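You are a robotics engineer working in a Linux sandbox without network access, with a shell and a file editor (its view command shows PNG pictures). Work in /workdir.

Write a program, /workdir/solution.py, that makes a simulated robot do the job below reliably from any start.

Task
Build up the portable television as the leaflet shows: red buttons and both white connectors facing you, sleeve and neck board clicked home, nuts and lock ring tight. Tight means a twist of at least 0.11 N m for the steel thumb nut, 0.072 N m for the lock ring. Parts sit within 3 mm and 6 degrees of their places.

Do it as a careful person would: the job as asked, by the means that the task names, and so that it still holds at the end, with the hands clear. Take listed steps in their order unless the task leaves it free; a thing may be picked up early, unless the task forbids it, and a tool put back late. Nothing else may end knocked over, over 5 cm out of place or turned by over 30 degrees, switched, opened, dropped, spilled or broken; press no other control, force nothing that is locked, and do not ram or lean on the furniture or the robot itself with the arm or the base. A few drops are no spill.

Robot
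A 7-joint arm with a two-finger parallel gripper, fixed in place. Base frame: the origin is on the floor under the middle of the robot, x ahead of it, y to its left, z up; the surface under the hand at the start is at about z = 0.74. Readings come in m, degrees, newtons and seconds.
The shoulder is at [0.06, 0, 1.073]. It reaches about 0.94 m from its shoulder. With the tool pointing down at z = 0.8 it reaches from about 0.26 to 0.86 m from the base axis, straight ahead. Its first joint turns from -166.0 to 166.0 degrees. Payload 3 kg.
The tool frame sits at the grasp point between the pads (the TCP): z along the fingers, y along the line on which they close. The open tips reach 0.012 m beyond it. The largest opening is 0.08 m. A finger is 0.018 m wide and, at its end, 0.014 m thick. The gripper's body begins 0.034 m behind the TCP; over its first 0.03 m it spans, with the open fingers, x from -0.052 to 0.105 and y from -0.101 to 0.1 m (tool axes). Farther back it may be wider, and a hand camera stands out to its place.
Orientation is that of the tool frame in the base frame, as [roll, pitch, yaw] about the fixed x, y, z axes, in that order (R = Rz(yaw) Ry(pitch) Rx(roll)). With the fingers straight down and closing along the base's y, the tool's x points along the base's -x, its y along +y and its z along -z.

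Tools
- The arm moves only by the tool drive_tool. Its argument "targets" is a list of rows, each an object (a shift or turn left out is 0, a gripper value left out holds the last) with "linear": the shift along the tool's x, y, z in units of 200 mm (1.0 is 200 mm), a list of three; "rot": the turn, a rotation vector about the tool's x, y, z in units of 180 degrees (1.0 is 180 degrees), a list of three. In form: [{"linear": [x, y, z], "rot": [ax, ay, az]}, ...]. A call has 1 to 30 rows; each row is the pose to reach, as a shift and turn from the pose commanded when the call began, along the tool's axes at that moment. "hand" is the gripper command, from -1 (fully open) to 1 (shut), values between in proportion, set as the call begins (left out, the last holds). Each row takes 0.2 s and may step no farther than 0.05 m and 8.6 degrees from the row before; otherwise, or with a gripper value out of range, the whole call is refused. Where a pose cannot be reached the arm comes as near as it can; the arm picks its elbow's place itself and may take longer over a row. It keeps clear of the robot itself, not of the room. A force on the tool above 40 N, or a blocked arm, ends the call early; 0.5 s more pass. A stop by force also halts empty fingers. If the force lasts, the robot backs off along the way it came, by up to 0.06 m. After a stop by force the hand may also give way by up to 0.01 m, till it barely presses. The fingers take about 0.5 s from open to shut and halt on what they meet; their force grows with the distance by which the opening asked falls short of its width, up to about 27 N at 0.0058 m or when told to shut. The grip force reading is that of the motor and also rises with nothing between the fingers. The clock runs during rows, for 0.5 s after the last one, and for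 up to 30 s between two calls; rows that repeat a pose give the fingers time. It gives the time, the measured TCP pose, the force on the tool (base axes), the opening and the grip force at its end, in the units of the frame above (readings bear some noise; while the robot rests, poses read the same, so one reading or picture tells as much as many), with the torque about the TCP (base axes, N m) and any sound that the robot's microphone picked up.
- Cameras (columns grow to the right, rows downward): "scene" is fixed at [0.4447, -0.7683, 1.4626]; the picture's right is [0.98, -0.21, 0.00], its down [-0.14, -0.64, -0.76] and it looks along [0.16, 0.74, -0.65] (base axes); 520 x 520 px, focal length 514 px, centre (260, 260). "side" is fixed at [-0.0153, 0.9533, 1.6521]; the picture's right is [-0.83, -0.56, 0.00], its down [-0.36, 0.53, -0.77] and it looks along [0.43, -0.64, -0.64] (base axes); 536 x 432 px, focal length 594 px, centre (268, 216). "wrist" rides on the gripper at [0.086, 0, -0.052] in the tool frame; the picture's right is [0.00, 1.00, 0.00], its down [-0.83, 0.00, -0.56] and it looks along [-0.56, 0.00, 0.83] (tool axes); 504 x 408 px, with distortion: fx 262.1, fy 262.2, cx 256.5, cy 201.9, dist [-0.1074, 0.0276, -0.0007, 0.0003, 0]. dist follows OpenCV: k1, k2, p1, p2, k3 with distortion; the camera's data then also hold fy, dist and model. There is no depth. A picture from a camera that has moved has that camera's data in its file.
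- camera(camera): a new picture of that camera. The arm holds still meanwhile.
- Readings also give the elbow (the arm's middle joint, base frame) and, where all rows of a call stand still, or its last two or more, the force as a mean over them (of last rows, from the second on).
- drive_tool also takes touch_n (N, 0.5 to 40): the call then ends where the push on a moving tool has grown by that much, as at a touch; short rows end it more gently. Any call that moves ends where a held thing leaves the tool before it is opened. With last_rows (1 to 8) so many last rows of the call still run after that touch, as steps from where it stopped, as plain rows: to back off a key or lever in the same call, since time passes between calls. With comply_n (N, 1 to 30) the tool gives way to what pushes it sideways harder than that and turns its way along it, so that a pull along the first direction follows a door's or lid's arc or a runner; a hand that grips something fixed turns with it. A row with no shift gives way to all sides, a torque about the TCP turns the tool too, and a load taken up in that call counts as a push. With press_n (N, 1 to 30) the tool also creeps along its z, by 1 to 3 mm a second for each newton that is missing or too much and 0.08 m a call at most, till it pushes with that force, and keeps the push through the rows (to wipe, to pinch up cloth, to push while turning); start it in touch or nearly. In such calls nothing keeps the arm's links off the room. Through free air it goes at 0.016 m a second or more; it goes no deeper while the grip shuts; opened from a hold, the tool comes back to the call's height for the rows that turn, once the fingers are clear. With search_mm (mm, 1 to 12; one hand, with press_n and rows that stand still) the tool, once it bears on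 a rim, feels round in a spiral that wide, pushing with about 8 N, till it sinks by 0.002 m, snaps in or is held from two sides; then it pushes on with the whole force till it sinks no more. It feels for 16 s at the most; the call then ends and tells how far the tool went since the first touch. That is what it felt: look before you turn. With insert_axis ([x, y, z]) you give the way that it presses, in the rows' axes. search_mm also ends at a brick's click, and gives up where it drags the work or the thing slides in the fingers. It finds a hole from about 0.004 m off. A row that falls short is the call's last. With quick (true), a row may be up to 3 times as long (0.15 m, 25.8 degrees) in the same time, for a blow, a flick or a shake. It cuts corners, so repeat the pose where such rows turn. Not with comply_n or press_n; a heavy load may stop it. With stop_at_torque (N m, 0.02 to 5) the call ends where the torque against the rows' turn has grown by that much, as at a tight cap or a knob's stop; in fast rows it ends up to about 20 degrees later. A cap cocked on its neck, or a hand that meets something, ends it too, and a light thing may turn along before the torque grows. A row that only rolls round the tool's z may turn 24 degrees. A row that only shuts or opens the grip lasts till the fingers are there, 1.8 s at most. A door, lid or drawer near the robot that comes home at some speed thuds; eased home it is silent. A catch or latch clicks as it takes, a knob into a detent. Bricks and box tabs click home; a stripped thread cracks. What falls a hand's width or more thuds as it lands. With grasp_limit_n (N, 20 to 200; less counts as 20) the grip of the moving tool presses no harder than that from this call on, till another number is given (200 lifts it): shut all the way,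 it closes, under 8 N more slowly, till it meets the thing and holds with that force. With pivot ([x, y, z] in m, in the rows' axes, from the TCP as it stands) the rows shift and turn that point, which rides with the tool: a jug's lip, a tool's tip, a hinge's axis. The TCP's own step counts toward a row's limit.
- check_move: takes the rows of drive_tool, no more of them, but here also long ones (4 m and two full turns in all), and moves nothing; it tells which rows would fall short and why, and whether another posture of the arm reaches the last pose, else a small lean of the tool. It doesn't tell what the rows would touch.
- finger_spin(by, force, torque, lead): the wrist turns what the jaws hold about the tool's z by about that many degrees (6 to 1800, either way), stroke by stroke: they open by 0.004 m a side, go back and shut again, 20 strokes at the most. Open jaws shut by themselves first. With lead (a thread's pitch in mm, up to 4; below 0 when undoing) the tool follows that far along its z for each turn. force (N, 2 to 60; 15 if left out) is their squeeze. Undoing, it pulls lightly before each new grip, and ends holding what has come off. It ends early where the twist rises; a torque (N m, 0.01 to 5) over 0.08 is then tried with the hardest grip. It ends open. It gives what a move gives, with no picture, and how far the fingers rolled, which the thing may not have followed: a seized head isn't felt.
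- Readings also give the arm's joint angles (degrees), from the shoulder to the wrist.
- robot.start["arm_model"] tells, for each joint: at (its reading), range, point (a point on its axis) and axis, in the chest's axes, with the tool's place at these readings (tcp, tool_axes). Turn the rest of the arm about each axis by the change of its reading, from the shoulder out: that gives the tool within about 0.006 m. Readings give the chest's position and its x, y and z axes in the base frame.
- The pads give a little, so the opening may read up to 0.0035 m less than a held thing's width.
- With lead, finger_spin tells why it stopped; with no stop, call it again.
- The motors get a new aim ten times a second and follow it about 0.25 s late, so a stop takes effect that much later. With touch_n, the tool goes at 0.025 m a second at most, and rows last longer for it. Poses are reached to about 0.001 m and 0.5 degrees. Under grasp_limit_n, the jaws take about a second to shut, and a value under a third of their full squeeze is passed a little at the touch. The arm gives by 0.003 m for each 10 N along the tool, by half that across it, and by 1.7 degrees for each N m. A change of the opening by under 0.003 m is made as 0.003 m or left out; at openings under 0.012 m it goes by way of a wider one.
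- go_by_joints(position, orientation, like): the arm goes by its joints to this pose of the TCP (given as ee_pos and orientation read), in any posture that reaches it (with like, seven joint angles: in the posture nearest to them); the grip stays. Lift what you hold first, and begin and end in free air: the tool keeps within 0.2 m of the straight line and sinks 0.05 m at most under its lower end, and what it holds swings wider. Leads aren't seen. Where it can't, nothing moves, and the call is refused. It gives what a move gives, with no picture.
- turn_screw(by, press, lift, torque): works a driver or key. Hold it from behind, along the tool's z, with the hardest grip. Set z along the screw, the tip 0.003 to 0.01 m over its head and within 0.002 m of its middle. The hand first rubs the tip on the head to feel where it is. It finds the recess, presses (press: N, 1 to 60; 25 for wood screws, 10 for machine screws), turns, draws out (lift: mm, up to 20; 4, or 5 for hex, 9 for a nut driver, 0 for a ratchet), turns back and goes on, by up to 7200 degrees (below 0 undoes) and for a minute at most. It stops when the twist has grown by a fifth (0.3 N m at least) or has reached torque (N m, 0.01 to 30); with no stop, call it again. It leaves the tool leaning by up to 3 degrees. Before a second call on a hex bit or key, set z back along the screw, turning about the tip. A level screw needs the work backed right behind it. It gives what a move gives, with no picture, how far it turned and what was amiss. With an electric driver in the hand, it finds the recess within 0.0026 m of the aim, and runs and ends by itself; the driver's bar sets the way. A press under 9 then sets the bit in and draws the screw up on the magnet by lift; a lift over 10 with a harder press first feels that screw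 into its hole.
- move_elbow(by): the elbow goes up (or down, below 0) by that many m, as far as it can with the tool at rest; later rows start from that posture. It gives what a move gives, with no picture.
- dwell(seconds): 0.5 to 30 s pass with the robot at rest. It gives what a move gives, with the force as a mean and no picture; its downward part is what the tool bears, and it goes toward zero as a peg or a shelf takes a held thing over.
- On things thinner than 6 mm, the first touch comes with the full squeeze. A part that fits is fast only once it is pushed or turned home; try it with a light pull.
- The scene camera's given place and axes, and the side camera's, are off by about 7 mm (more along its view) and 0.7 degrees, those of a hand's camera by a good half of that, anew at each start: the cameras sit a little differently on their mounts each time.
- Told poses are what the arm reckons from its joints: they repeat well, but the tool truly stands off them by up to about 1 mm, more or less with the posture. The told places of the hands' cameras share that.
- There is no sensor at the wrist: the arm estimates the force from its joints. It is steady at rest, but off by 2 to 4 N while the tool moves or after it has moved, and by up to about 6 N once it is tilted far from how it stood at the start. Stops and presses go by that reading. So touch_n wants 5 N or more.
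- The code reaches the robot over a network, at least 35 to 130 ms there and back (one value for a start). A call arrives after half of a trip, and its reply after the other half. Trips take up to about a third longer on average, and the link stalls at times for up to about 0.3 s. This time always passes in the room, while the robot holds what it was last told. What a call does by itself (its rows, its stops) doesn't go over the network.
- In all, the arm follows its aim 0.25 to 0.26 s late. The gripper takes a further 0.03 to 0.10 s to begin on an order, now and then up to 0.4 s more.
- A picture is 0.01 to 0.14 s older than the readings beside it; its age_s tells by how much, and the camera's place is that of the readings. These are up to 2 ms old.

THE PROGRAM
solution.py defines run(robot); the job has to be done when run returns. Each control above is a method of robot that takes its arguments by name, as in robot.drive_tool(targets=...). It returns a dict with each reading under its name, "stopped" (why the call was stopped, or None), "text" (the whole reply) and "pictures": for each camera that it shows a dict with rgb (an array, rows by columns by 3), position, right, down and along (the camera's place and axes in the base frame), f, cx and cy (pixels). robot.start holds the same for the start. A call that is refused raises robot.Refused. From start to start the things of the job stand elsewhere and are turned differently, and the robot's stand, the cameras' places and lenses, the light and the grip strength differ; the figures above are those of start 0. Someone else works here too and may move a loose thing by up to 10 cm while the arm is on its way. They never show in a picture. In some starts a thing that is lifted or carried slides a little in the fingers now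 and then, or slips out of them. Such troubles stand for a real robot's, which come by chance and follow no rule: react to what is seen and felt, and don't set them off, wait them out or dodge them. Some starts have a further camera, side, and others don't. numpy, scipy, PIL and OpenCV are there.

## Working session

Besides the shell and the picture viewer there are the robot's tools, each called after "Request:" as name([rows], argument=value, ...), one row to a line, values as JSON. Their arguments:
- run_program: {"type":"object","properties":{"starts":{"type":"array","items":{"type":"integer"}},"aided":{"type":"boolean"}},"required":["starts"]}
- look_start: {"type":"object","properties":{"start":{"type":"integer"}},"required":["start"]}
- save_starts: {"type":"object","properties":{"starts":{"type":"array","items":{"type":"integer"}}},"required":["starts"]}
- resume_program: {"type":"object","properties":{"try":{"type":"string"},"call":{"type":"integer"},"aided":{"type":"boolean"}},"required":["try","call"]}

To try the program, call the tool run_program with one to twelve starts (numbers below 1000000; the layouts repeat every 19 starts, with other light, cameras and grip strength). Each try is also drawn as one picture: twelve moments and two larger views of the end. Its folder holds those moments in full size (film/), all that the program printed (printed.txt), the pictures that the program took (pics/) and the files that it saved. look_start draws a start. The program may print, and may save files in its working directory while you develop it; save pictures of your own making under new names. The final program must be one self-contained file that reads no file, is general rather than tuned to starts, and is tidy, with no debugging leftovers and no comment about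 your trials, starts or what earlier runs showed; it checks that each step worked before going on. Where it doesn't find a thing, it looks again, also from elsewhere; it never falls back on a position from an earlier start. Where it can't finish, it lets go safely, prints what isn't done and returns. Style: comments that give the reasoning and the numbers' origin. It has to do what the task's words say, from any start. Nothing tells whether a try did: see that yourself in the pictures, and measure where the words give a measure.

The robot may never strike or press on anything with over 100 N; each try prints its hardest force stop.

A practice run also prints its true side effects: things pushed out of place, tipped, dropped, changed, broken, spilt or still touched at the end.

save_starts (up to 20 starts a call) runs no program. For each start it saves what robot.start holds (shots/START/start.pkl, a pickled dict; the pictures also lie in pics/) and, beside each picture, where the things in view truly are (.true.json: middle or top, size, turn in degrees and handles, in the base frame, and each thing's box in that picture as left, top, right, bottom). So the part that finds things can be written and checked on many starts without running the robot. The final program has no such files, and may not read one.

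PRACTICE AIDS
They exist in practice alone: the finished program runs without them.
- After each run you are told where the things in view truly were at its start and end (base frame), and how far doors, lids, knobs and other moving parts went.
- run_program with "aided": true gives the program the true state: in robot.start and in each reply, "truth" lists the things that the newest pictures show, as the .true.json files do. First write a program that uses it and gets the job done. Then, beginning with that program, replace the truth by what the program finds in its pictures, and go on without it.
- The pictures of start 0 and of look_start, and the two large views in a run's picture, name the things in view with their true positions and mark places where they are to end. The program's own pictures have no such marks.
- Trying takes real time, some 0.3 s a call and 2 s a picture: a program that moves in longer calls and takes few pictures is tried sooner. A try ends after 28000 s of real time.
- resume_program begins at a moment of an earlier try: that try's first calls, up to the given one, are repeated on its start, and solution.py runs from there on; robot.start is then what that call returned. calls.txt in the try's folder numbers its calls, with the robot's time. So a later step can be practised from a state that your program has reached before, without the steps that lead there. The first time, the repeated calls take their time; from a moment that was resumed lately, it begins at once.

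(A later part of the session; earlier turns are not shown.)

```bash
cd /workdir; cat src/5_job.py
```

```text
# ---------------------------------------------------------------- the job

# Camera places (x, y) and hand headings, 0.4 m over the table: a round about the middle of the arm's
# reach, so that what the tube hides in one picture shows in others.
ROUND = [(0.46, 0.28, 80), (0.42, 0.03, 90), (0.42, -0.27, 90), (0.42, -0.55, 70), (0.52, -0.36, 0),
         (0.72, -0.42, 90), (0.70, -0.10, -80), (0.70, 0.18, -80), (0.62, 0.45, -60), (0.52, 0.22, 0)]
BENCH, BENCH_HALF = pose((0.6, -0.03, TABLE)), (0.38, 0.58)     # what these pictures cover
SQUARE = range(-30, 31, 3)              # headings at which the big things may stand
MOUNT = (4, 4, 4, 0.5, 0.5, 0.5)        # by how much the hand camera's told place is off
BACK = pose((0, 0, -0.05))              # from a grip to the look before it
TIPS = 0.012                            # by which the fingertips reach beyond the TCP
FAR, NEAR = 0.12, 0.3                   # share of its lines on edges from which a thing counts as seen

# Offsets (mm, along the tool's x and y) at which a part is tried again after it has caught on its guide.
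# The guides have 0.75 to 1 mm of play, and the pads centre a part along y but not along x.
FEELING = [(0, 0), (0.8, 0), (-0.8, 0), (0, 0.8), (0, -0.8), (1.6, 0), (-1.6, 0),
           (0.9, 0.9), (-0.9, -0.9), (0.9, -0.9), (-0.9, 0.9), (2.4, 0), (-2.4, 0)]

LOOP_END, LOOP_SIDE = 0.09, 0.073       # from the loop's middle to the rods of its short and long sides
# The TCP's y and z in the set's frame (mm), and the hand's lean, as it lays the loop: 7 mm or more off the neck.
LANYARD = [(-110, 430, 0), (-110, 256, 0), (0, 256, 10), (38, 256, 25), (44, 210, 36), (48, 165, 42),
           (65, 135, 43), (81, 100, 41), (87, 78, 38)]


def hand_yaw(T):
    return yaw_of(T @ tool_pose((0, 0, 0), 0))


def awkward(T):
    """The cost of a hand's heading. Near the end of the last joint's range the whole arm has to twist."""
    off = abs(wrap(hand_yaw(T) + LIMITS[6].mean() - np.degrees(np.arctan2(T[1, 3], T[0, 3]))))
    return 0.02 * off + 60 * (off > 150)


class Job:
    def __init__(self, robot):
        self.robot, self.arm = robot, Arm(robot)
        self.set, self.pegs, self.parts = television(), peg_board(), loose_parts()
        self.loop = next(part for part in self.parts if part.name == "degaussing loop")
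        self.leaflet, self.tray, self.wall = leaflet(), tray(), wall()
        self.things = self.arm.things
        self.things += [self.set, self.pegs, *self.parts, self.leaflet, self.tray, self.wall]
        self.eye = Eye(self.things)

    # ---- looking

    def look(self):
        self.arm.read(self.robot.dwell(seconds=0.5))        # the arm still settles after a fast move
        view = View(self.robot.camera(camera="wrist")["pictures"]["wrist"], self.arm.pose, self.arm.opening)
        if self.eye.mount is not None:
            self.eye.place(view)
        return view

    def look_round(self, turn):
        """Pictures of the whole bench. Until the set is found, anything may stand anywhere, as high as it."""
        unknown = [Thing("unknown", [Solid(0, 245, (400, 800, 0))], BENCH)] * (self.set.pose is None)
        self.things += unknown
        views = []
        try:
            for x, y, yaw in ROUND:
                self.arm.travel(tool_pose((x, y, TABLE + 0.4), yaw + turn, 10) @ pose((-0.086, 0, 0.052)))
                views.append(self.look())
        finally:
            for thing in unknown:
                self.things.remove(thing)
        return views

    def look_round_neck(self):
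        """Pictures from four sides of the neck. Errors of the camera's mount turn with the hand, the set
        does not, so both can be told apart; and the arm stands as it will when it puts parts there."""
        poses = [self.set.pose @ tool_pose((0, 0, 0.27), yaw) for yaw in (-90, 0, 90, 170)]
        self.arm.travel(*poses)
        views = []
        for T in poses:
            self.arm.roll(T)
            views.append(self.look())
        return views

    def put_set(self, at):
        self.set.pose = at
        for part in self.parts:
            if part.placed is not None:
                part.pose = at @ part.seat

    def fit_set(self, views, spans, mount=(0,) * 6):
        sure = self.eye.fit(self.set, views, (5, 5, 0, 0, 0, 1), spans, mount)
        self.put_set(self.set.pose)
        return sure

    def survey(self, turn=0):
        """Find the set, what stands about it, and the parts that are still loose."""
        eye, last = self.eye, self.set.pose
        views = self.look_round(turn)
        mount = MOUNT if last is None else (0,) * 6
        if last is None:
            eye.settle(views)
        fits = []
        for guess in [next(eye.guesses(self.set, views, BENCH, BENCH_HALF, 0.006, SQUARE))] + [last] * (last is not None):
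            self.put_set(guess)
            fits.append((self.fit_set(views, (10, 7, 5, 3, 2), mount), self.set.pose))
        sure, at = max(fits, key=lambda fit: fit[0])
        self.put_set(at if sure > FAR else last)
        if sure <= FAR:
            raise Trouble("the set is not to be seen")
        if last is None:
            self.find_fixtures(views)
        views += self.look_round_neck()
        self.fit_set(views, (4, 3, 2, 1.5), mount)
        self.find_parts([part for part in self.parts if part.placed is None], views)

    def find_fixtures(self, views):
        """The peg board, and what the arm has to keep off: leaflet, tray, the table's edge and the wall."""
        eye = self.eye
        behind = moved(self.set.pose, (0.26, 0, 0)), (0.14, 0.5)
        for thing, area in ((self.pegs, (BENCH, BENCH_HALF)), (self.leaflet, behind), (self.tray, (BENCH, (0.38, 0.7)))):
            thing.pose = next(g for g in eye.guesses(thing, views, *area, 0.004, SQUARE) if eye.vacant(thing, g))
            eye.fit(thing, views, (5, 5, 0, 0, 0, 2), (5, 3, 2))
        across = eye.plan(views, BENCH, (125, 100), 0.004, None)[..., 0].mean(0)
        x = BENCH[0, 3] + np.arange(-125, 126) * 0.004
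        self.arm.edge = x[np.argmax(across * (x < 0.35))]
        self.wall.pose = pose((x[np.argmax(across * (x > 0.97))], 0, TABLE))

    def find_parts(self, parts, views):
        """Large parts first, so that no small one takes a rim of theirs for its own.
        Rings are sought on their pegs, and like all else on the table if they are not there."""
        for part in parts:
            part.pose = None
        for part in sorted(parts, key=lambda p: max(s.radius for s in p.solids))[::-1]:
            if part.name == "button board":     # seen from above it is only a line; the look before the grip checks it
                part.pose = self.pegs.pose @ RACK
                continue
            on_peg = part.period and part.name.endswith("ring")
            if on_peg and self.eye.find(part, views, raised(self.pegs.pose, PEG_LEVEL), 0.11, tries=6) > FAR:
                continue
            if self.eye.find(part, views, BENCH, BENCH_HALF, tries=4) < FAR:
                part.pose = None

    def see(self, part):
        """A close look at where the part was last seen. Gives how far it lies from there (mm)."""
        last, view, leeway = part.pose, self.look(), (3, 3, 0, 0, 0, 5 * bool(part.period))
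        sure = self.eye.track(part, view, leeway, [(*4 * heading(a), 0, 0, 0) for a in range(0, 360, 60)])
        if part.body == "round":
            self.eye.aim(part, view)
        if part.period:
            turns = (-24, -12, 12, 24) + (90, 180, 270) * (part.body == "square")
            sure = self.eye.track(part, view, leeway, [(0, 0, 0, 0, 0, turn) for turn in turns])
        if sure < NEAR:
            raise Trouble("it is not where it was")
        return norm(apply(part.pose, part.skin) - apply(last, part.skin)).max() / MM

    # ---- taking

    def seats(self, part, grasp, gap=2):
        """Tool poses at which the part is as low in its seat as the hand is to bring it, best first."""
        low = raised(self.set.pose @ part.seat, part.low - part.seat[2, 3])
        down = np.array([low @ pose(yaw=yaw) @ inv(grasp) for yaw in range(0, 360, part.period or 15)])
        best = 40 if part.period else 120       # a round part may have to be turned, clockwise
        for T in sorted(down[self.arm.hand_room(down, part.width + 8 * MM, self.parts) > gap * MM],
                        key=lambda T: abs(wrap(hand_yaw(T) - best))):
            if self.arm.posture(raised(T, part.entry + 0.012 - part.low), T) is not None:
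                yield T

    def grips(self, part, at, shapes):
        """Of grips given as (heading, tilt, slide off the middle, cost), those that the hand can reach on
        the part if it lies at `at`, best first: the tool pose in the part's frame, and the opening.
        Leaning fingers reach lower with their corners, so their TCP keeps 17 mm over the table."""
        height = max(part.grip, TABLE + TIPS + MM - at[2, 3])
        grips = np.array([tool_pose(UP * max(height, 0.017 * bool(tilt)) + heading(yaw) * slide, yaw, tilt)
                          for yaw, tilt, slide, _ in shapes])
        way = [at @ grips @ pose((0, 0, -back)) for back in (0, 0.025, 0.05)] + [pose(UP * 0.03) @ at @ grips]
        options = []
        for spare in (16, 8):
            opening = min(part.width + spare * MM, 0.078)
            room = np.min([self.arm.hand_room(T, opening, [part]) for T in way], axis=0) / MM
            options += [(cost + 2 * max(0, 12 - r) - spare / 2 + awkward(at @ G), G, opening)
                        for (yaw, _, _, cost), G, r in zip(shapes, grips, room) if r > 2 and (spare == 16 or yaw in part.turns)]
        for _, G, opening in sorted(options, key=lambda o: o[0]):
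            if self.arm.posture(at @ G @ BACK, at @ G, raised(at @ G, 0.04)) is not None:
                yield G, opening

    def direct_grip(self, part, at):
        """An upright, square grip with which the part can go straight to its seat, or None."""
        mark = part.solids[-1].frame[:3, 3] * (part.body == "round")    # best on the camera's side, where it shows
        grips = self.grips(part, at, [(yaw, 0, 0, 15 * bool(part.period and yaw % 90) + 40 * (heading(yaw) @ mark > MM))
                                      for yaw in part.turns])
        return next((g for g in grips if next(self.seats(part, inv(g[0])), None) is not None), None)

    def any_grip(self, part):
        """A grip that will do to fetch the part out of a far or tight place: leaning, askew or off its middle."""
        skews = {(yaw + skew) % 360: abs(skew) for skew in (15, -15, 0) for yaw in part.turns}
        shapes = [(yaw, tilt, slide, abs(tilt) + skew + 20 * bool(slide)) for yaw, skew in skews.items()
                  for tilt in (0, 10, -10, 20, -20, 25, 30, 35, 40, 45) for slide in (0, part.slack)]
        for grip in self.grips(part, part.pose, shapes):
            return grip
        raise Trouble("the hand cannot get at it")

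    def pick(self, part):
        """Lift the part. True if the grip suits its seat. The grip is planned anew if the close look
        finds the part farther off than the open fingers allow for."""
        arm = self.arm
        for _ in range(3):
            direct = self.direct_grip(part, part.pose)
            G, opening = direct or self.any_grip(part)
            arm.fingers(opening)
            arm.travel(part.pose @ G @ BACK, part.pose @ G, raised(part.pose @ G, 0.04))
            if self.see(part) < 5:
                break
        self.grip(part, G)
        arm.line(raised(arm.aim, 0.01), step=0.005)
        arm.line(raised(arm.aim, 0.03))
        return direct is not None

    def grip(self, part, G):
        """Go on to the tool pose G on the part and shut the fingers; they draw it to the middle between them."""
        arm, T = self.arm, part.pose @ G
        arm.line(T @ pose((0, 0, -0.025)))
        flat = T[2, 3] < TABLE + TIPS + 2 * MM
        if not arm.line(raised(T, 2 * MM * flat), touch_n=10):
            raise Trouble("the fingers met something")
        if flat:        # the told height is good to 1 mm only, and fingers that shut on the table jam
            arm.line(raised(T, -3 * MM), step=0.001, touch_n=6)
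            arm.line(raised(arm.aim, MM))
        arm.fingers(0, grasp_limit_n=200)
        if not -3 * MM < arm.opening - part.width < 10 * MM:
            raise Trouble("the fingers did not get it")
        arm.load, arm.grasp = part, inv(arm.pose) @ part.pose
        arm.grasp[1, 3] = inv(G)[1, 3]

    def release(self, spare=8):
        self.arm.load = None
        self.arm.fingers(self.arm.opening + spare * MM)

    def put_down(self, part):
        """Stand the held part on a free place before the set, turned so that it can be gripped upright."""
        arm, grasp = self.arm, self.arm.grasp
        places = np.array([(x, y, TABLE + 0.01) for x in (0.4, 0.43, 0.46) for y in np.arange(-0.4, 0.41, 0.04)])
        room = np.min([t.distance(places, 0.2) for t in self.things if t.pose is not None and t is not part], axis=0)
        for place in places[np.argsort(norm(places - (0.44, part.pose[1, 3], TABLE)) * 0.1 - np.minimum(room, 0.11))[:8]]:
            hands = [pose(place - UP * 0.01, yaw) @ inv(grasp) for yaw in range(0, 360, 15)]
            # So near the robot, fingers that point away from it would fold the wrist through its straight line.
            for T in sorted(hands, key=lambda T: 500 * T[0, 2] + abs(wrap(hand_yaw(T) - 40))):
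                at = T @ grasp
                if (arm.hand_room(np.array([T, T @ BACK]), part.width + 0.016).min() > 3 * MM
                        and arm.posture(raised(T, 0.04), T, T @ BACK) is not None and self.direct_grip(part, at)):
                    arm.travel(raised(T, 0.04), T, T @ BACK)
                    arm.line(raised(T, 0.008))
                    arm.line(raised(T, -1 * MM), step=0.002, touch_n=6)
                    self.release(12)
                    part.pose = at
                    arm.line(arm.aim @ BACK)
                    return
        raise Trouble("there is no free place to put it down")

    def take(self, part):
        """Get the part into the hand in a grip that suits its seat, if need be by way of a nearer place."""
        for _ in range(3):
            if self.pick(part):
                return
            self.put_down(part)
        raise Trouble("it cannot be gripped upright")

    # ---- putting

    def bring(self, part):
        """Carry the part over its seat and see how it sits in the fingers. Gives the tool pose at the seat."""
        arm = self.arm
        T = next(self.seats(part, arm.grasp, gap=0), None)
        if T is None:
            raise Trouble("it cannot reach its seat in this grip")
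        seated = T @ arm.grasp
        arm.travel(raised(T, part.entry + 0.012 - part.low), T)
        view = self.look()
        slides = [(3 * k, 0, 0, 0, 0, 0) for k in PAIR] + [(0, 0, 0, 0, 0, 10 * k) for k in PAIR if part.period]
        self.eye.track(part, view, (1, 0.3, 1, 0, 0, 3 * bool(part.period)), slides, arm.pose)
        arm.grasp = inv(view.hand.pose) @ part.pose
        return seated @ inv(arm.grasp)

    def lower(self, part, T):
        """Feel the part down its guide to the tool pose T. One that has caught on the guide's end
        stops 6 mm or more too high; it is lifted off and tried a little to one side."""
        arm = self.arm
        above = part.entry - part.low
        for x, y in FEELING:
            tried = T @ pose((x * MM, y * MM, 0))
            arm.line(raised(tried, above + 3 * MM))
            arm.line(tried, step=0.002, touch_n=6)
            above = arm.pose[2, 3] - T[2, 3]
            if above < 3.5 * MM and (not part.thread or self.start_thread(part)):
                return
            above = max(above, 3.5 * MM)
            arm.line(raised(arm.aim, T[2, 3] + above + 3 * MM - arm.aim[2, 3]))
        raise Trouble("it does not go down to its seat")

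    def stroke(self, part):
        """The hand's headings in the set's frame from and to which it can turn the part, the present one within them."""
        arm = self.arm
        now = hand_yaw(inv(self.set.pose) @ arm.aim)
        yaws = now + np.arange(-130, 131, 2)
        hands = np.array([self.set.pose @ part.seat @ tool_pose(UP * part.thread.grip, yaw) for yaw in yaws])
        barred = arm.hand_room(hands, part.width + 8 * MM, self.parts) < 6 * MM
        barred |= np.abs(arm.q[0, 6] + now - yaws - LIMITS[6].mean()) > np.ptp(LIMITS[6]) / 2 - 20
        first = min([now + 110, *yaws[barred & (yaws > now)] - 2])
        return first, now, max([first - 160, *yaws[barred & (yaws < now)] + 2])

    def start_thread(self, part):
        """Give the held part a first turn. True if it then stands a light pull: the arm gives by 0.4 mm
        a newton, so the hand stays behind if the part is fast, and 2.5 mm do not lift the set."""
        arm = self.arm
        _, now, last = self.stroke(part)
        start = arm.aim
        arm.roll(raised(start, -0.5 * MM - part.thread.pitch * (now - last) / 360) @ pose(yaw=now - last))
        down = arm.pose[2, 3]
        arm.line(raised(arm.aim, down + 2.5 * MM - arm.aim[2, 3]))
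        fast = arm.pose[2, 3] - down < 1.2 * MM
        if fast:
            arm.line(raised(arm.aim, -2.5 * MM))
            part.thread.turn -= now - last
        else:
            arm.roll(raised(start, 4 * MM))
        return fast

    def click(self):
        """Push until the part snaps in. The arm gives by 0.5 mm a newton here, and the catches take 18 N."""
        arm = self.arm
        for _ in range(10):
            if "snap" in arm.text:
                return
            if arm.force[2] > 30:
                break
            arm.line(raised(arm.aim, -0.002))
        raise Trouble("it did not click")

    def screw(self, part):
        """Turn the part home stroke by stroke, then on until it takes its torque. The long strokes of
        finger_spin would swing the hand into the tube, so it only does the last bit, where it feels the twist."""
        arm, thread = self.arm, part.thread
        first, _, last = self.stroke(part)

        def hand(yaw):
            return self.set.pose @ part.seat @ tool_pose(UP * (thread.grip + thread.pitch * thread.turn / 360), yaw)

        self.release(6)
        while thread.turn > 10:
            stroke = min(first - last, thread.turn)
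            arm.roll(hand(last + stroke))
            arm.fingers(0, grasp_limit_n=20)
            if abs(arm.opening - part.width) > 3 * MM:
                raise Trouble("it is not on its thread")
            thread.turn -= stroke
            arm.roll(hand(last))
            self.release(6)
        for torque in [thread.torque] * 3 + [0.8 * thread.torque] * 9:      # a weak grip slips before the full torque
            arm.roll(hand(first))
            arm.read(self.robot.finger_spin(by=float(min(first - last - 20, 85)), force=30, torque=torque))
            arm.aim = arm.pose
            if "rose to the torque" in arm.text:
                return
        raise Trouble("it does not get tight")

    def in_seat(self, part):
        """Whether the picture shows the part in its seat. The set is loose; if it has shifted, it is measured anew."""
        views, last = [self.look()], self.set.pose
        self.fit_set(views, (6, 4, 3, 2))
        shift = norm(apply(self.set.pose, self.set.skin) - apply(last, self.set.skin)).max()
        self.put_set(last)
        if shift > 2.5 * MM:
            self.fit_set(self.look_round_neck(), (10, 7, 5, 3, 2, 1.5))
        seat = part.pose
        sure = self.eye.fit(part, views, (1, 1, 2, 2, 2, 4 * bool(part.period)), (4, 3, 2, 1.5))
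        off, part.pose = untwist(inv(seat) @ part.pose), seat
        return sure > 0.22 and norm(off[:3]) < 3 and norm(off[3:5]) < 5

    def take_again(self, part):
        """Go back to a part that was let go on its guide. True if it needs the hand, which then holds it as before."""
        arm, T = self.arm, self.set.pose @ part.placed
        arm.fingers(part.width + 8 * MM)
        arm.travel(raised(T, 0.05), T)
        if not part.thread and self.in_seat(part):
            return False
        part.placed, part.pose = None, T @ arm.grasp
        self.grip(part, inv(arm.grasp))
        return True

    def mount(self, part):
        """Any part but the loop, from where it lies, or from where an earlier attempt left it on its guide."""
        arm = self.arm
        if part.placed is None:
            self.take(part)
            self.lower(part, self.bring(part))
            if part.snaps:
                self.click()
        elif not self.take_again(part):
            return
        part.placed = inv(self.set.pose) @ arm.aim
        if part.thread:
            self.screw(part)
        else:
            self.release()
        arm.line(raised(arm.aim, 0.05))
        if not self.in_seat(part):
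            raise Trouble("it is not in its seat")

    # ---- the loop

    def drag_way(self, loop):
        """The grip on a short side of the loop, and the tool poses by which it is dragged until that
        side stands 0.04 m out over the table's edge: of the ways the arm can go, the clearest and straightest."""
        arm, ways = self.arm, []
        for side, y in itertools.product(PAIR, (0.41, 0.35, 0.47)):
            G = tool_pose((0, side * LOOP_END, loop.grip), 90 * side - 90)
            start = loop.pose @ G
            halfway = moved(start, (arm.edge + 0.16, y - 0.05, TABLE) - loop.pose[:3, 3])
            way = [raised(T, 0.01) for T in (start, halfway, tool_pose((arm.edge - 0.04, y, TABLE + loop.grip), 75))]
            path = np.array([start] + [T for A, B in zip(way, way[1:]) for T in between(A, B, 0.02, 8)])
            rod = apply(raised(np.eye(4), -0.01) @ path @ inv(G), loop.skin)
            gap = np.minimum(arm.room(rod, np.zeros(len(loop.skin)), [loop]), arm.hand_room(path, 0.025, [loop]))
            turn = abs(wrap(hand_yaw(start) - 75))
            ways.append((turn + 300 * abs(y - 0.41) + 2e4 * np.maximum(0, 0.012 - gap).sum(), G, way))
        for _, G, way in sorted(ways, key=lambda way: way[0]):
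            if arm.posture(raised(way[0], 0.08), raised(way[0], -0.01), *way) is not None:
                return G, way
        raise Trouble("the hand cannot get at it")

    def drag(self, loop):
        """Off the bare table the fingertips only just catch the 8 mm rod, and it rolls out of them as the loop
        droops. So drag it until it overhangs the table's edge, where it can be taken deep in the pads' groove."""
        arm = self.arm
        arm.fingers(0.025)
        for _ in range(3):
            G, way = self.drag_way(loop)
            arm.travel(raised(way[0], 0.08), loop.pose @ G, *way)
            if self.see(loop) < 8:
                break
        self.grip(loop, G)
        arm.line(raised(arm.aim, 0.01))
        arm.line(*way[1:], step=0.03)
        arm.line(raised(arm.aim, -0.009))
        self.release(17)
        loop.pose = way[-1] @ inv(raised(G, 0.01))
        arm.line(raised(arm.aim, 0.09))
        self.see(loop)

    def lay(self, loop):
        """Take the loop by its overhanging side, leaning by 40 degrees as the hand has to beside the neck,
        and lay it over the neck like a lanyard: far side first, the hand close by the neck."""
        arm = self.arm
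        side = min(PAIR, key=lambda side: side * loop.pose[0, 1])
        far = pose((0, -side * LOOP_END, 0.004), 90 * side)
        grips = [far @ pose(tilt=-rise) @ pose((2 * LOOP_END, 0, 0), 0, 40) @ tool_pose((0, 0, 0), -90) for rise in (0, 20, 40)]
        arc = [loop.pose @ G for G in grips]
        arm.travel(loop.pose @ tool_pose((0, side * LOOP_END, 0.04), 90 * side - 90), arc[0] @ pose((0, 0, -0.025)), *arc)
        self.grip(loop, grips[0])
        arm.line(*arc[1:], raised(arc[-1], 0.1))
        path = [self.set.pose @ twist([0, y, z, -lean, 0, 0]) @ tool_pose((0, 0, 0), 0) for y, z, lean in LANYARD]
        arm.travel(*path)
        arm.line(*path[1:3], step=0.03)
        loop.placed = inv(self.set.pose) @ path[-1]     # from here on it is round the neck
        arm.line(*path[3:], step=0.03)
        self.release(15)
        arm.line(arm.aim @ BACK)

    def at_rod(self, side, out, z):
        """The tool pose with the fingertips z mm high and `out` mm outside the loop's rod on one side of the tube."""
        reach = LOOP_END if side % 180 else LOOP_SIDE
        lean = {0: -20, 180: -10}.get(side, 0)      # on the long sides an upright hand would touch the tube
        return self.set.pose @ tool_pose(heading(side) * (reach + out * MM) + UP * (z + 12) * MM, side + 180, lean)

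    def press_rod(self, side):
        """Feel with shut fingers for the loop's rod on one side of the tube, and give its height over its
        seat. The rod may have come to rest on the tube's rim, 54 mm high; then it is wiped off outwards."""
        arm, hand = self.arm, functools.partial(self.at_rod, side)
        arm.travel(hand(0, 90), hand(6, 44))
        if arm.line(hand(0, 57), step=0.003, touch_n=5):
            arm.line(hand(6, 57))
        else:
            arm.line(moved(arm.aim, (hand(6, 0) - hand(0, 0))[:3, 3]), step=0.002)
        arm.line(hand(6, 42), step=0.002, touch_n=6)
        height = arm.pose[2, 3] - hand(6, 48)[2, 3]
        arm.line(hand(6, 90))
        return height

    def nudge_rod(self, side):
        """The loop has over 2 mm of play. Push it towards the middle with the fingers' edge, which
        meets a rod that is in its place at 13 mm: half a finger and half the rod."""
        arm, hand = self.arm, functools.partial(self.at_rod, side)
        arm.travel(hand(18, 90), hand(18, 39))
        if arm.line(hand(18, 55)) and arm.line(hand(18, 39), touch_n=6):
            arm.line(hand(13.5, 39), step=0.002, touch_n=6)
        arm.line(hand(18, 42), hand(18, 90))

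    def mount_loop(self, loop):
        """Black on the dark shell, a loop that hangs on the tube's rim looks like one that is down on
        the lugs. So it is checked by touch: on its short sides, and if one is high, on all."""
        if loop.placed is None:
            self.drag(loop)
            self.lay(loop)
        self.arm.fingers(0)
        self.fit_set(self.look_round_neck(), (10, 7, 5, 3, 2, 1.5))
        for sides in ((90, -90), (180, 0, 90, -90)):
            heights = np.array([self.press_rod(side) for side in sides])
            if np.abs(heights).max() < 3 * MM:
                self.nudge_rod(-90)
                return self.nudge_rod(90)
        if heights.max() < -3 * MM:
            loop.placed = None
        raise Trouble("it is not down on the lugs")

    # ---- the whole

    def let_go(self):
        """Empty the hand without dropping anything, and draw it back."""
        arm = self.arm
        if arm.load and arm.load.placed is not None:
            arm.load = None
        if arm.load and arm.load is not self.loop:
            with contextlib.suppress(Trouble):
                return self.put_down(arm.load)
        with contextlib.suppress(Trouble):
            if arm.load:
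                arm.line(raised(arm.aim, TABLE + 0.014 - arm.aim[2, 3]), touch_n=6)
        with contextlib.suppress(Trouble):
            self.release()
            arm.line(arm.aim @ BACK)

    def build(self):
        """Mount the parts in the leaflet's order. After any trouble, empty the hand and look at everything
        anew, from other sides than before. Gives up after a few troubles with the same part."""
        known = False
        for part in self.parts:
            for attempt in range(5):
                try:
                    if not known:
                        self.survey((0, 25, -25)[attempt % 3])
                        known = True
                    if part.pose is None:
                        raise Trouble("it is not to be seen")
                    if not part.fitted:
                        (self.mount_loop if part is self.loop else self.mount)(part)
                    part.fitted = True
                    break
                except (Trouble, self.robot.Refused) as trouble:
                    print(f"{part.name}: {trouble}")
                    self.let_go()
                    known = False
            else:
                return


def run(robot):
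    job = Job(robot)
    job.build()
    with contextlib.suppress(Trouble):
        job.arm.line(raised(job.arm.aim, 0.08))
    left = [part.name for part in job.parts if not part.fitted]
    print("Not done: " + ", ".join(left) if left else "The television is built up.")
```

```bash
cd /workdir; cat src/0_head.py src/1_geom.py src/2_arm.py
```

```text
"""Builds up the portable television in the leaflet's order: button board, speaker, two thumb nuts,
degaussing loop, yoke, clamp, sleeve, two brown, two blue and two white rings, lock ring, neck board.

The guides have under 1 mm of play and the fixed cameras are off by 7 mm, so all seeing is done with
the hand camera. Each thing is described by a few simple solids, whose lines are laid over the edges in
the pictures; the set serves as the target that calibrates the camera on its mount. The same solids keep
hand and arm off everything.

A part is looked at closely, gripped, looked at again in the fingers, felt down its guide, clicked or
screwed home, and then checked in its seat. After any trouble the hand is emptied, the bench is surveyed
anew and the step is tried again.

Lengths are in m and angles in degrees, except where mm are named. Poses are 4 x 4 matrices.
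"""
import contextlib
import functools
import itertools

import cv2
import numpy as np
from scipy.spatial.transform import Rotation

MM = 0.001
TABLE = 0.74        # the task's height of the bench
UP = np.array([0.0, 0.0, 1.0])
PAIR = (-1, 1)


class Trouble(Exception):
    """A step did not work."""


# ---------------------------------------------------------------- poses

def pose(at=(0, 0, 0), yaw=0.0, tilt=0.0):
    """4 x 4 pose whose z leans by `tilt` towards the heading `yaw` (degrees)."""
    T = np.eye(4)
    T[:3, :3] = Rotation.from_euler("ZY", [yaw, tilt], degrees=True).as_matrix()
    T[:3, 3] = at
    return T


def tool_pose(at, yaw, tilt=0.0):
    """Fingers down; the hand leans towards `yaw`, its camera is on the opposite, upper side."""
    return pose(at, yaw, tilt) @ np.diag([-1.0, 1, -1, 1])


def moved(T, by):
    T = T.copy()
    T[:3, 3] += by
    return T


def raised(T, by):
    return moved(T, UP * by)


def inv(T):
    return np.linalg.inv(T)


def apply(T, points):
    """Points carried by a pose, or by each of a stack of poses."""
    return points @ np.swapaxes(T[..., :3, :3], -1, -2) + (T[..., None, :3, 3] if T.ndim > 2 else T[:3, 3])


def twist(x):
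    """Pose from a shift (mm) and a rotation vector (degrees)."""
    T = np.eye(4)
    T[:3, :3] = cv2.Rodrigues(np.radians(x[3:6]))[0]
    T[:3, 3] = np.asarray(x[:3]) * MM
    return T


def untwist(T):
    return np.r_[T[:3, 3] / MM, Rotation.from_matrix(T[:3, :3]).as_rotvec(degrees=True)]


def yaw_of(T):
    return np.degrees(np.arctan2(T[1, 0] - T[0, 1], T[0, 0] + T[1, 1]))


def tilt_of(T):
    return np.degrees(np.arccos(np.clip(T[2, 2], -1, 1)))


def wrap(angle, period=360):
    return (angle + period / 2) % period - period / 2


def heading(yaw):
    return np.array([np.cos(np.radians(yaw)), np.sin(np.radians(yaw)), 0.0])


def norm(v):
    return np.linalg.norm(v, axis=-1)


def dot(a, b):
    return (a * b).sum(-1, keepdims=True)


# ---------------------------------------------------------------- shapes

class Solid:
    """An upright body from z0 to z1, all in mm. Its outline is a circle (one radius) or a rounded
    rectangle (half length, half width, corner radius); `top` tapers it, `hole` pierces it.
    `lines` names what shows as a sharp line in pictures: t(op rim), b(ottom rim), s(ides), or of a
    rounded top rim only the f(ar part), which stands against the background."""

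    def __init__(self, z0, z1, size, top=None, hole=None, at=(0, 0), yaw=0, lines="tbs"):
        three = np.ones(3) * MM
        self.z0, self.z1, self.lines = z0 * MM, z1 * MM, lines
        self.low = three * size
        self.high = self.low if top is None else three * top
        self.hole = None if hole is None else three * hole
        self.frame = pose((at[0] * MM, at[1] * MM, 0), yaw)
        self.back = inv(self.frame)
        self.steep = np.cos(np.arctan2(np.abs(self.high - self.low)[:2].max(), self.z1 - self.z0))
        self.radius = max(norm(size[:2] - size[2]) + size[2] for size in (self.low, self.high))
        self.rims = {key: [self.outline(s, z) for s in (size, self.hole) if s is not None]
                     for key, size, z in (("b", self.low, self.z0), ("t", self.high, self.z1))}

    @staticmethod
    def flat_distance(p, size):
        corner = size[..., 2]
        u = np.abs(p[..., :2]) - size[..., :2] + corner[..., None]
        return norm(np.maximum(u, 0)) + np.minimum(u.max(-1), 0) - corner

    def outline(self, size, z):
        """Points round an outline at the height z, each with the outline's direction (n x 2 x 3)."""
        a, b, corner = size
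        pieces = np.cumsum([0] + [np.pi / 2 * corner, 2 * (a - corner), np.pi / 2 * corner, 2 * (b - corner)] * 2)
        count = 2 * int(2 * np.sqrt(pieces[-1] / MM))
        s = (np.arange(count) + 0.5) / count * pieces[-1]
        phi = np.interp(s, pieces, np.pi / 2 * np.array([0, 1, 1, 2, 2, 3, 3, 4, 4]))
        normals = np.c_[np.cos(phi), np.sin(phi), 0 * phi]
        x = np.interp(s, pieces, (a - corner) * np.array([1, 1, -1, -1, -1, -1, 1, 1, 1]))
        y = np.interp(s, pieces, (b - corner) * np.array([1, 1, 1, 1, -1, -1, -1, -1, 1]))
        points = apply(self.frame, np.c_[x, y, z + 0 * x] + corner * normals)
        return np.stack([points, np.cross(UP, normals) @ self.frame[:3, :3].T], 1)

    def edges(self, eye):
        """Its lines as seen from `eye`: the rims, and the sides where the view grazes them."""
        found = [rim for key in "tb" if key in self.lines for rim in self.rims[key]]
        if "f" in self.lines:
            rim = self.rims["t"][0]
            found.append(rim[np.cross(rim[:, 1], eye - rim[:, 0])[:, 2] > 0])
        if "s" in self.lines:
            phi = np.radians(np.arange(1, 360, 2))
            n = np.c_[np.cos(phi), np.sin(phi), 0 * phi]
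            low, high = (np.sign(n) * (size - size[2]) + n * size[2] + UP * z
                         for size, z in ((self.low, self.z0), (self.high, self.z1)))
            facing = dot(np.cross(np.cross(UP, n), high - low), apply(self.back, eye) - low)[:, 0] > 0
            count = int(1.5 * np.sqrt((self.z1 - self.z0) / MM))
            for k in np.flatnonzero(facing != np.roll(facing, 1)):
                a, b = apply(self.frame, np.array([low[k], high[k]]))
                points = np.linspace(a, b, count + 2)[1:-1]
                found.append(np.stack([points, 0 * points + (b - a) / norm(b - a)], 1))
        return found

    def hides(self, points, eye):
        """Which points it hides from `eye`. Lines on its own skin count as seen."""
        p = apply(self.back, points)
        ray = apply(self.back, eye) - p
        first, last = np.clip(np.sort((np.array([self.z0, self.z1]) - p[:, 2:]) / ray[:, 2:]), 0, 1).T
        nearest = np.clip(-dot(p[:, :2], ray[:, :2])[:, 0] / norm(ray[:, :2]) ** 2, first, last)
        hidden = ((last - first) * norm(ray) > 0.1 * MM) & (norm(p[:, :2] + nearest[:, None] * ray[:, :2]) < self.radius)
        if hidden.any():
            s = p[hidden, None] + np.c_[np.linspace(first, last, 5).T, nearest][hidden, :, None] * ray[hidden, None]
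            size = self.low + (s[..., 2:] - self.z0) / (self.z1 - self.z0) * (self.high - self.low)
            inside = self.flat_distance(s, size).min(1) < -0.05 * MM
            hidden[hidden] = inside if self.hole is None else inside & (self.flat_distance(s, self.hole).max(1) > 0.05 * MM)
        return hidden

    def distance(self, points):
        """Signed distance of points (in the frame of the thing) from the surface."""
        p = apply(self.back, points)
        share = np.clip((p[..., 2:] - self.z0) / (self.z1 - self.z0), 0, 1)
        side = self.flat_distance(p, self.low + share * (self.high - self.low)) * self.steep
        if self.hole is not None:
            side = np.maximum(side, -self.flat_distance(p, self.hole))
        end = np.maximum(self.z0 - p[..., 2], p[..., 2] - self.z1)
        return np.hypot(np.maximum(side, 0), np.maximum(end, 0)) + np.minimum(np.maximum(side, end), 0)


class Thing:
    """Solids at a pose (None until it is found). Its origin is the middle of its foot.
    `period`: the turn after which it looks the same, 0 if it is round.
    `tint`: a radius and height on its top (mm), and the shares of red and blue in the colour there."""

    def __init__(self, name, solids, at=None, period=360, tint=None):
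        self.name, self.solids, self.pose, self.period, self.tint = name, solids, at, period, tint
        self.skin = np.concatenate([rims[0][::3, 0] for s in solids for rims in s.rims.values()])
        self.reach = max(norm(s.frame[:2, 3]) + s.radius for s in solids)
        self.height = max(s.z1 for s in solids)

    def edges(self, eye):
        return np.concatenate([e for s in self.solids for e in s.edges(apply(inv(self.pose), eye))])

    def hides(self, points, eye):
        back = inv(self.pose)
        return np.any([s.hides(apply(back, points), apply(back, eye)) for s in self.solids], axis=0)

    def distance(self, points, far=np.inf):
        """Distance of base-frame points; those clearly beyond `far` are given that value."""
        p = apply(inv(self.pose), points)
        near = (norm(p[..., :2]) < self.reach + far) & (p[..., 2] < self.height + far)
        out = np.broadcast_to(far, near.shape).astype(float)
        if near.any():
            out[near] = np.min([s.distance(p[near]) for s in self.solids], axis=0)
        return out


# ---------------------------------------------------------------- the arm

# Link lengths and joint ranges as robot.start["arm_model"] gives them.
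SHOULDER = np.array([0.06, 0.0, 1.073])
UPPER, FORE, CRANK, WRIST, TOOL = 0.316, 0.384, 0.0825, 0.088, 0.207
LIMITS = np.array([[-164, 164], [-99, 99], [-164, 164], [6, 174], [-164, 164], [-33, 179], [-209, 119]])


def turned(v, axis, degrees):
    a = np.radians(degrees)[..., None]
    return v * np.cos(a) + np.cross(axis, v) * np.sin(a)


def angle(a, b, axis):
    return np.degrees(np.arctan2(dot(np.cross(a, b), axis), dot(a, b)))[..., 0]


def forward(q):
    """Tool poses, joint axes and points on these axes, for rows of joint angles."""
    axes = [np.broadcast_to([0.0, 1, 0], (len(q), 3)), np.broadcast_to(UP, (len(q), 3))]
    for k in range(7):
        axes.append(turned(axes[-2], axes[-1], q[:, k]))
    _, _, _, a3, a4, a5, a6, z, y = axes
    elbow = SHOULDER + UPPER * a3 + CRANK * np.cross(a4, a3)
    wrist = elbow + FORE * a5 - CRANK * np.cross(a4, a5)
    flange = wrist + WRIST * np.cross(z, a6)
    T = np.tile(np.eye(4), (len(q), 1, 1))
    T[:, :3] = np.stack([np.cross(y, z), y, z, flange + TOOL * z], -1)
    return T, np.stack(axes[1:8], 1), np.stack([SHOULDER + 0 * z] * 3 + [elbow, wrist, wrist, flange], 1)


def postures(T, step=3.0):
    """Joint angles that reach the tool pose T: closed form for each sampled angle of the last joint."""
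    y, z = T[:3, 1], T[:3, 2]
    flange = T[:3, 3] - TOOL * z - SHOULDER
    q7 = wrap(angle(np.cross(flange, z), y, z) + np.arange(-180, 180, step) + 45) - 45
    a6 = turned(y, z, -q7)
    u = np.cross(z, a6)
    d = flange - WRIST * u
    upper, fore = np.hypot(UPPER, CRANK), np.hypot(FORE, CRANK)
    found = []
    with np.errstate(invalid="ignore"):
        q4 = (np.arctan2(CRANK, UPPER) + np.arctan2(CRANK, FORE)
              + np.arccos((dot(d, d) - upper ** 2 - fore ** 2) / (2 * upper * fore)))
        along = FORE + UPPER * np.cos(q4) + CRANK * np.sin(q4)
        across = CRANK * (np.cos(q4) - 1) - UPPER * np.sin(q4)
        for bend, side in itertools.product((-1, 1), (1, -1)):
            q6 = np.arctan2(dot(d, u), dot(d, z)) + bend * np.arccos(along / np.hypot(dot(d, u), dot(d, z)))
            a5 = np.cos(q6) * z + np.sin(q6) * u
            x5 = (d - along * a5) / across
            a4, a3 = np.cross(a5, x5), np.cos(q4) * a5 - np.sin(q4) * x5
            q1 = np.arctan2(side * a3[:, 1], side * a3[:, 0])
            a2 = np.c_[-np.sin(q1), np.cos(q1), 0 * q1]
            found.append(np.c_[np.degrees(np.c_[q1, side * np.arccos(a3[:, 2])]), angle(a2, a4, a3),
                               np.degrees(q4), angle(a4, a6, a5), np.degrees(q6), q7])
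        q = np.concatenate(found)
        return q[in_range(q)]


def in_range(q):
    return ((q > LIMITS[:, 0] + 2) & (q < LIMITS[:, 1] - 2)).all(-1)


def strain(q):
    """What a posture is worth avoiding, in degrees of travel: a swivelled elbow, a twisted forearm,
    a joint near its end, and a straight wrist, from which small moves swing the arm far."""
    spare = np.minimum(q - LIMITS[:, 0], LIMITS[:, 1] - q).min(1)
    return np.abs(q[:, 2]) + 0.3 * np.abs(q[:, 4]) + 4 * np.maximum(0, 12 - spare) + 2 * np.maximum(0, 20 - q[:, 5])


def between(A, B, step, turn):
    """Poses on the straight way from A to B, at most `step` (m) and `turn` (degrees) apart."""
    x = untwist(inv(A) @ B)
    n = int(max(norm(x[:3]) * MM / step, norm(x[3:]) / turn) - 1e-6) + 1
    return [A @ twist(x * k / n) for k in range(1, n + 1)]


def follow(q, T):
    """Where drive_tool takes the joints for a small step to T: the least change that gets there.
    Also tells which postures did get there."""
    for _ in range(4):
        now, axes, points = forward(q)
        error = np.c_[T[:3, 3] - now[:, :3, 3], np.cross(now[:, :3, :3], T[None, :3, :3], axis=1).sum(2) / 2]
        J = np.concatenate([np.cross(axes, now[:, None, :3, 3] - points), axes], 2)
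        step = J @ np.linalg.solve(J.swapaxes(1, 2) @ J + 1e-6 * np.eye(6), error[..., None])
        q = q + np.degrees(step[..., 0])
    return q, in_range(q) & (norm(error) < 2 * MM)


def hand_balls(opening):
    """Balls (x, y, z, radius in the tool frame) that fill the hand, from the task's figures and its
    outline in the pictures: its body with the box on its back, camera and flange, and its fingers."""
    balls = [(x, y, -44, 10) for x in (-10, 10) for y in np.linspace(-91, 91, 14)]
    balls += [(0, y, z, r) for z, r in ((-62, 25), (-88, 31)) for y in np.linspace(r - 102, 102 - r, 7)]
    balls += [(-42, y, z, 11) for y in (-20, 0, 20) for z in (-58, -72, -86)]
    balls += [(95, 0, -68, 23), (68, 0, -82, 12), (48, 0, -88, 12), (0, -68, -132, 28), (0, 0, -135, 48)]
    finger = [(x, y, 8, 4) for x in (-5, 5) for y in (4, 10)] + [(x, 7, z, 7) for x in (-2, 2) for z in (3, -4)]
    finger += [(0, 12, -16, 9), (0, 17, -27, 10)]
    fingers = [(x, side * (opening / MM / 2 + y), z, r) for side in PAIR for x, y, z, r in finger]
    return np.array(balls) * MM, np.array(fingers) * MM


def link_balls(axes, points):
    """Balls that fill wrist, forearm and elbow. The forearm joins the wrist from one side,
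    where it stands out by 0.13 m."""
    a5, a6, z = axes[:, 4], axes[:, 5], axes[:, 6]
    elbow, wrist, flange = points[:, 3], points[:, 4], points[:, 6]
    balls = [(flange + z * 0.02, 50), (flange - z * 0.03, 52), ((flange + wrist) / 2, 55), (elbow, 90)]
    balls += [(wrist + (side * a6 - back * a5) * MM, r) for back, side, r in
              ((0, 0, 58), (0, 40, 58), (0, 80, 58), (60, 80, 48), (120, 70, 45), (180, 40, 55), (240, 0, 64), (310, 0, 66))]
    return np.stack([b[0] for b in balls], 1), np.array([b[1] for b in balls]) * MM


class Arm:
    """Moves the hand among the known things and keeps track of what it holds."""

    def __init__(self, robot):
        self.robot = robot
        self.things = []
        self.edge = -1.0        # x of the table's near edge; until it is seen, the table is everywhere
        self.load = None        # the thing in the fingers
        self.grasp = None       # its pose in the tool frame
        self.read(robot.start)
        self.aim = self.pose    # drive_tool's rows count from the commanded pose, not the measured one

    def read(self, reply):
        """Take in a reply. A lost load or a collision ends whatever step is under way."""
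        self.pose = np.eye(4)
        self.pose[:3, :3] = Rotation.from_euler("xyz", reply["orientation"], degrees=True).as_matrix()
        self.pose[:3, 3] = reply["ee_pos"]
        self.q = np.array([reply["joint angles"]], float)
        self.opening, self.force, self.torque = reply["opening"], np.array(reply["wrist_force"]), np.array(reply["torque"])
        self.text, self.stopped = reply.get("text") or "", reply.get("stopped")
        if self.load:
            self.load.pose = self.pose @ self.grasp
            if "left the tool" in self.text or self.opening < self.load.width - 4 * MM:       # the pads give 3.5 mm
                self.load, self.aim = None, self.pose
                raise Trouble("it slipped from the fingers")
        if "passed its limit" in self.text or "blocked" in (self.stopped or ""):
            self.aim = self.pose
            raise Trouble("the arm met something")

    # ---- room

    def room(self, centres, radii, skip=()):
        """Least gap between balls (rows x balls x 3) and the things, for each row; 0.05 m is plenty."""
        gap = np.full(centres.shape[:-1], 0.05)
        for thing in self.things:
            if thing.pose is not None and thing is not self.load and thing not in skip:
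                gap = np.minimum(gap, thing.distance(centres, radii + 0.05) - radii)
        return gap.min(-1)

    def over_table(self, centres, radii):
        return (np.hypot(np.maximum(self.edge - centres[..., 0], 0), np.maximum(centres[..., 2] - TABLE, 0)) - radii).min(-1)

    def hand_room(self, T, opening, touch=()):
        """Room of the hand at the poses T; its fingers may touch the things in `touch`."""
        body, fingers = ((apply(T, balls[:, :3]), balls[:, 3]) for balls in hand_balls(opening))
        return np.min([self.room(*body), self.over_table(*body), self.room(*fingers, touch)], axis=0)

    def arm_room(self, q):
        centres, radii = link_balls(*forward(q)[1:])
        return np.minimum(self.room(centres, radii), self.over_table(centres, radii))

    def whole_room(self, q):
        T = forward(q)[0]
        gap = np.minimum(self.arm_room(q), self.hand_room(T, self.opening))
        if self.load:
            points = apply(T @ self.grasp, self.load.skin)
            gap = np.min([gap, self.room(points, np.zeros(points.shape[1])), points[..., 2].min(-1) - TABLE], axis=0)
        return gap

    def posture(self, T, *then):
        """The posture at T from which straight moves through `then` keep the links clearest of
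        everything, and of equally good ones the plainest and nearest. None if there is none that
        keeps 8 mm off, which is about how well the balls match the links."""
        first = q = postures(T)
        if not len(q):
            return None
        gap, cost, gone = self.arm_room(q), strain(q), np.abs(first - self.q).max(1)
        for A, B in zip((T,) + then, then):
            for step in between(A, B, 0.04, 12):
                (q, reached), last = follow(q, step), q
                gap = np.where(reached, np.minimum(gap, self.arm_room(q)), -1)
                cost, gone = np.maximum(cost, strain(q)), gone + np.abs(q - last)[:, :4].sum(1)
        cost += 0.3 * gone + ((0.05 - gap) / MM) ** 2 / 10
        best = np.argmin(np.where(gap > 0.008, cost, np.inf))
        return first[best:best + 1] if gap[best] > 0.008 else None

    # ---- moves

    def line(self, *poses, step=0.045, turn=8.0, wait=0, opening=None, **options):
        """Straight moves through the poses, after `wait` rows at rest. True if nothing ended them early.
        The steps keep just under drive_tool's limits of 0.05 m and 8.6 degrees a row."""
        start = self.aim
        path = [start] * wait + [P for A, B in zip((start,) + poses, poses) for P in between(A, B, step, turn)]
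        if opening is not None:
            options["hand"] = float(np.clip(1 - opening / 0.04, -1, 1))
        for first in range(0, len(path), 30):
            part = path[first:first + 30]
            rows = [untwist(inv(self.aim) @ P) for P in part]
            self.read(self.robot.drive_tool(
                targets=[{"linear": (x[:3] / 200).tolist(), "rot": (x[3:] / 180).tolist()} for x in rows], **options))
            if "on the row's line" in self.text:        # a touch: the robot's aim is now as far along as the tool got
                way = part[-1][:3, 3] - self.aim[:3, 3]
                self.aim = moved(self.aim, way * ((self.pose - self.aim)[:3, 3] @ way) / max(way @ way, 1e-12))
            elif self.stopped or "out of reach" in self.text or "press_n" in options:
                self.aim = self.pose
            else:
                self.aim = part[-1]
                continue
            return False
        return True

    def roll(self, T, **options):
        """To T, which differs mainly by a turn about the tool's z. Rows that only roll may be three times as fast."""
        steps = untwist(inv(self.aim) @ T)
        if norm(steps[[0, 1, 3, 4]]) > 0.01:
            self.line(T @ pose(yaw=-yaw_of(inv(self.aim) @ T)))
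        return self.line(T, turn=23, **options)

    def fingers(self, opening, **options):
        self.line(wait=1, opening=opening, **options)

    def swing(self, q, T=None):
        """By the joints to the posture q. go_by_joints refuses wide or sagging ways, so these are halved."""
        places = forward(np.linspace(self.q[0], q[0], 9))[0][:, :3, 3]
        T = forward(q)[0][0] if T is None else T
        if (places[:, 2].min() > places[[0, -1], 2].min() - 0.03
                and norm(places - np.linspace(places[0], places[-1], 9)).max() < 0.15):
            try:
                self.read(self.robot.go_by_joints(
                    position=T[:3, 3].tolist(), like=q[0].tolist(),
                    orientation=Rotation.from_matrix(T[:3, :3]).as_euler("xyz", degrees=True).tolist()))
                self.aim = self.pose if self.stopped else T
                return not self.stopped
            except self.robot.Refused:
                if np.abs(q - self.q).max() < 15:
                    return self.line(T)
        return self.swing((self.q + q) / 2) and self.swing(q, T)

    def climb(self, T, q):
        """Poses and postures straight above T, in steps of 0.03 m."""
        stairs = [(T, q)]
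        while stairs[-1][0][2, 3] < 1.2:
            T = raised(T, 0.03)
            q, reached = follow(q, T)
            if not reached[0] or self.arm_room(q)[0] < 0.004:
                break
            stairs.append((T, q))
        return stairs

    def free(self, *postures):
        """Whether the joints can go through these postures. The gap asked for grows from each end
        of the way, since the ends may lie in tight places."""
        path = np.concatenate([np.linspace(a[0], b[0], 25) for a, b in zip(postures, postures[1:])])
        places = forward(path)[0][:, :3, 3]
        gone = np.minimum(norm(places - places[0]), norm(places - places[-1]))
        return (self.whole_room(path) > np.minimum(0.004 + 0.3 * gone, 0.025)).all()

    def travel(self, T, *then):
        """Go to T: up as far as needed, across by the joints, and down. If that is blocked,
        by way of a plain posture high above the table."""
        q = self.posture(T, *then)
        if q is None:
            raise Trouble("a place is out of reach")
        ups, downs = self.climb(self.aim, self.q), self.climb(T, q)
        halfway = (self.q + q)[0] / 2
        plain = np.array([[np.degrees(np.arctan2(*(self.aim + T)[1::-1, 3])), -20, 0, 110, 0, 90, halfway[6]]])
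        pairs = sorted(itertools.product(range(len(ups)), range(len(downs))),
                       key=lambda n: sum(n) + 2 * np.count_nonzero(n) + 0.1 * abs(n[0] - n[1]))
        for via, (i, k) in itertools.product(([], [plain]), pairs):
            (A, qa), (B, qb) = ups[i], downs[k]
            if self.free(qa, *via, qb):
                if (not i or self.line(A)) and all(map(self.swing, via)) and self.swing(qb, B) and (not k or self.line(T)):
                    return
                raise Trouble("a move was stopped")
        raise Trouble("there is no free way")
```

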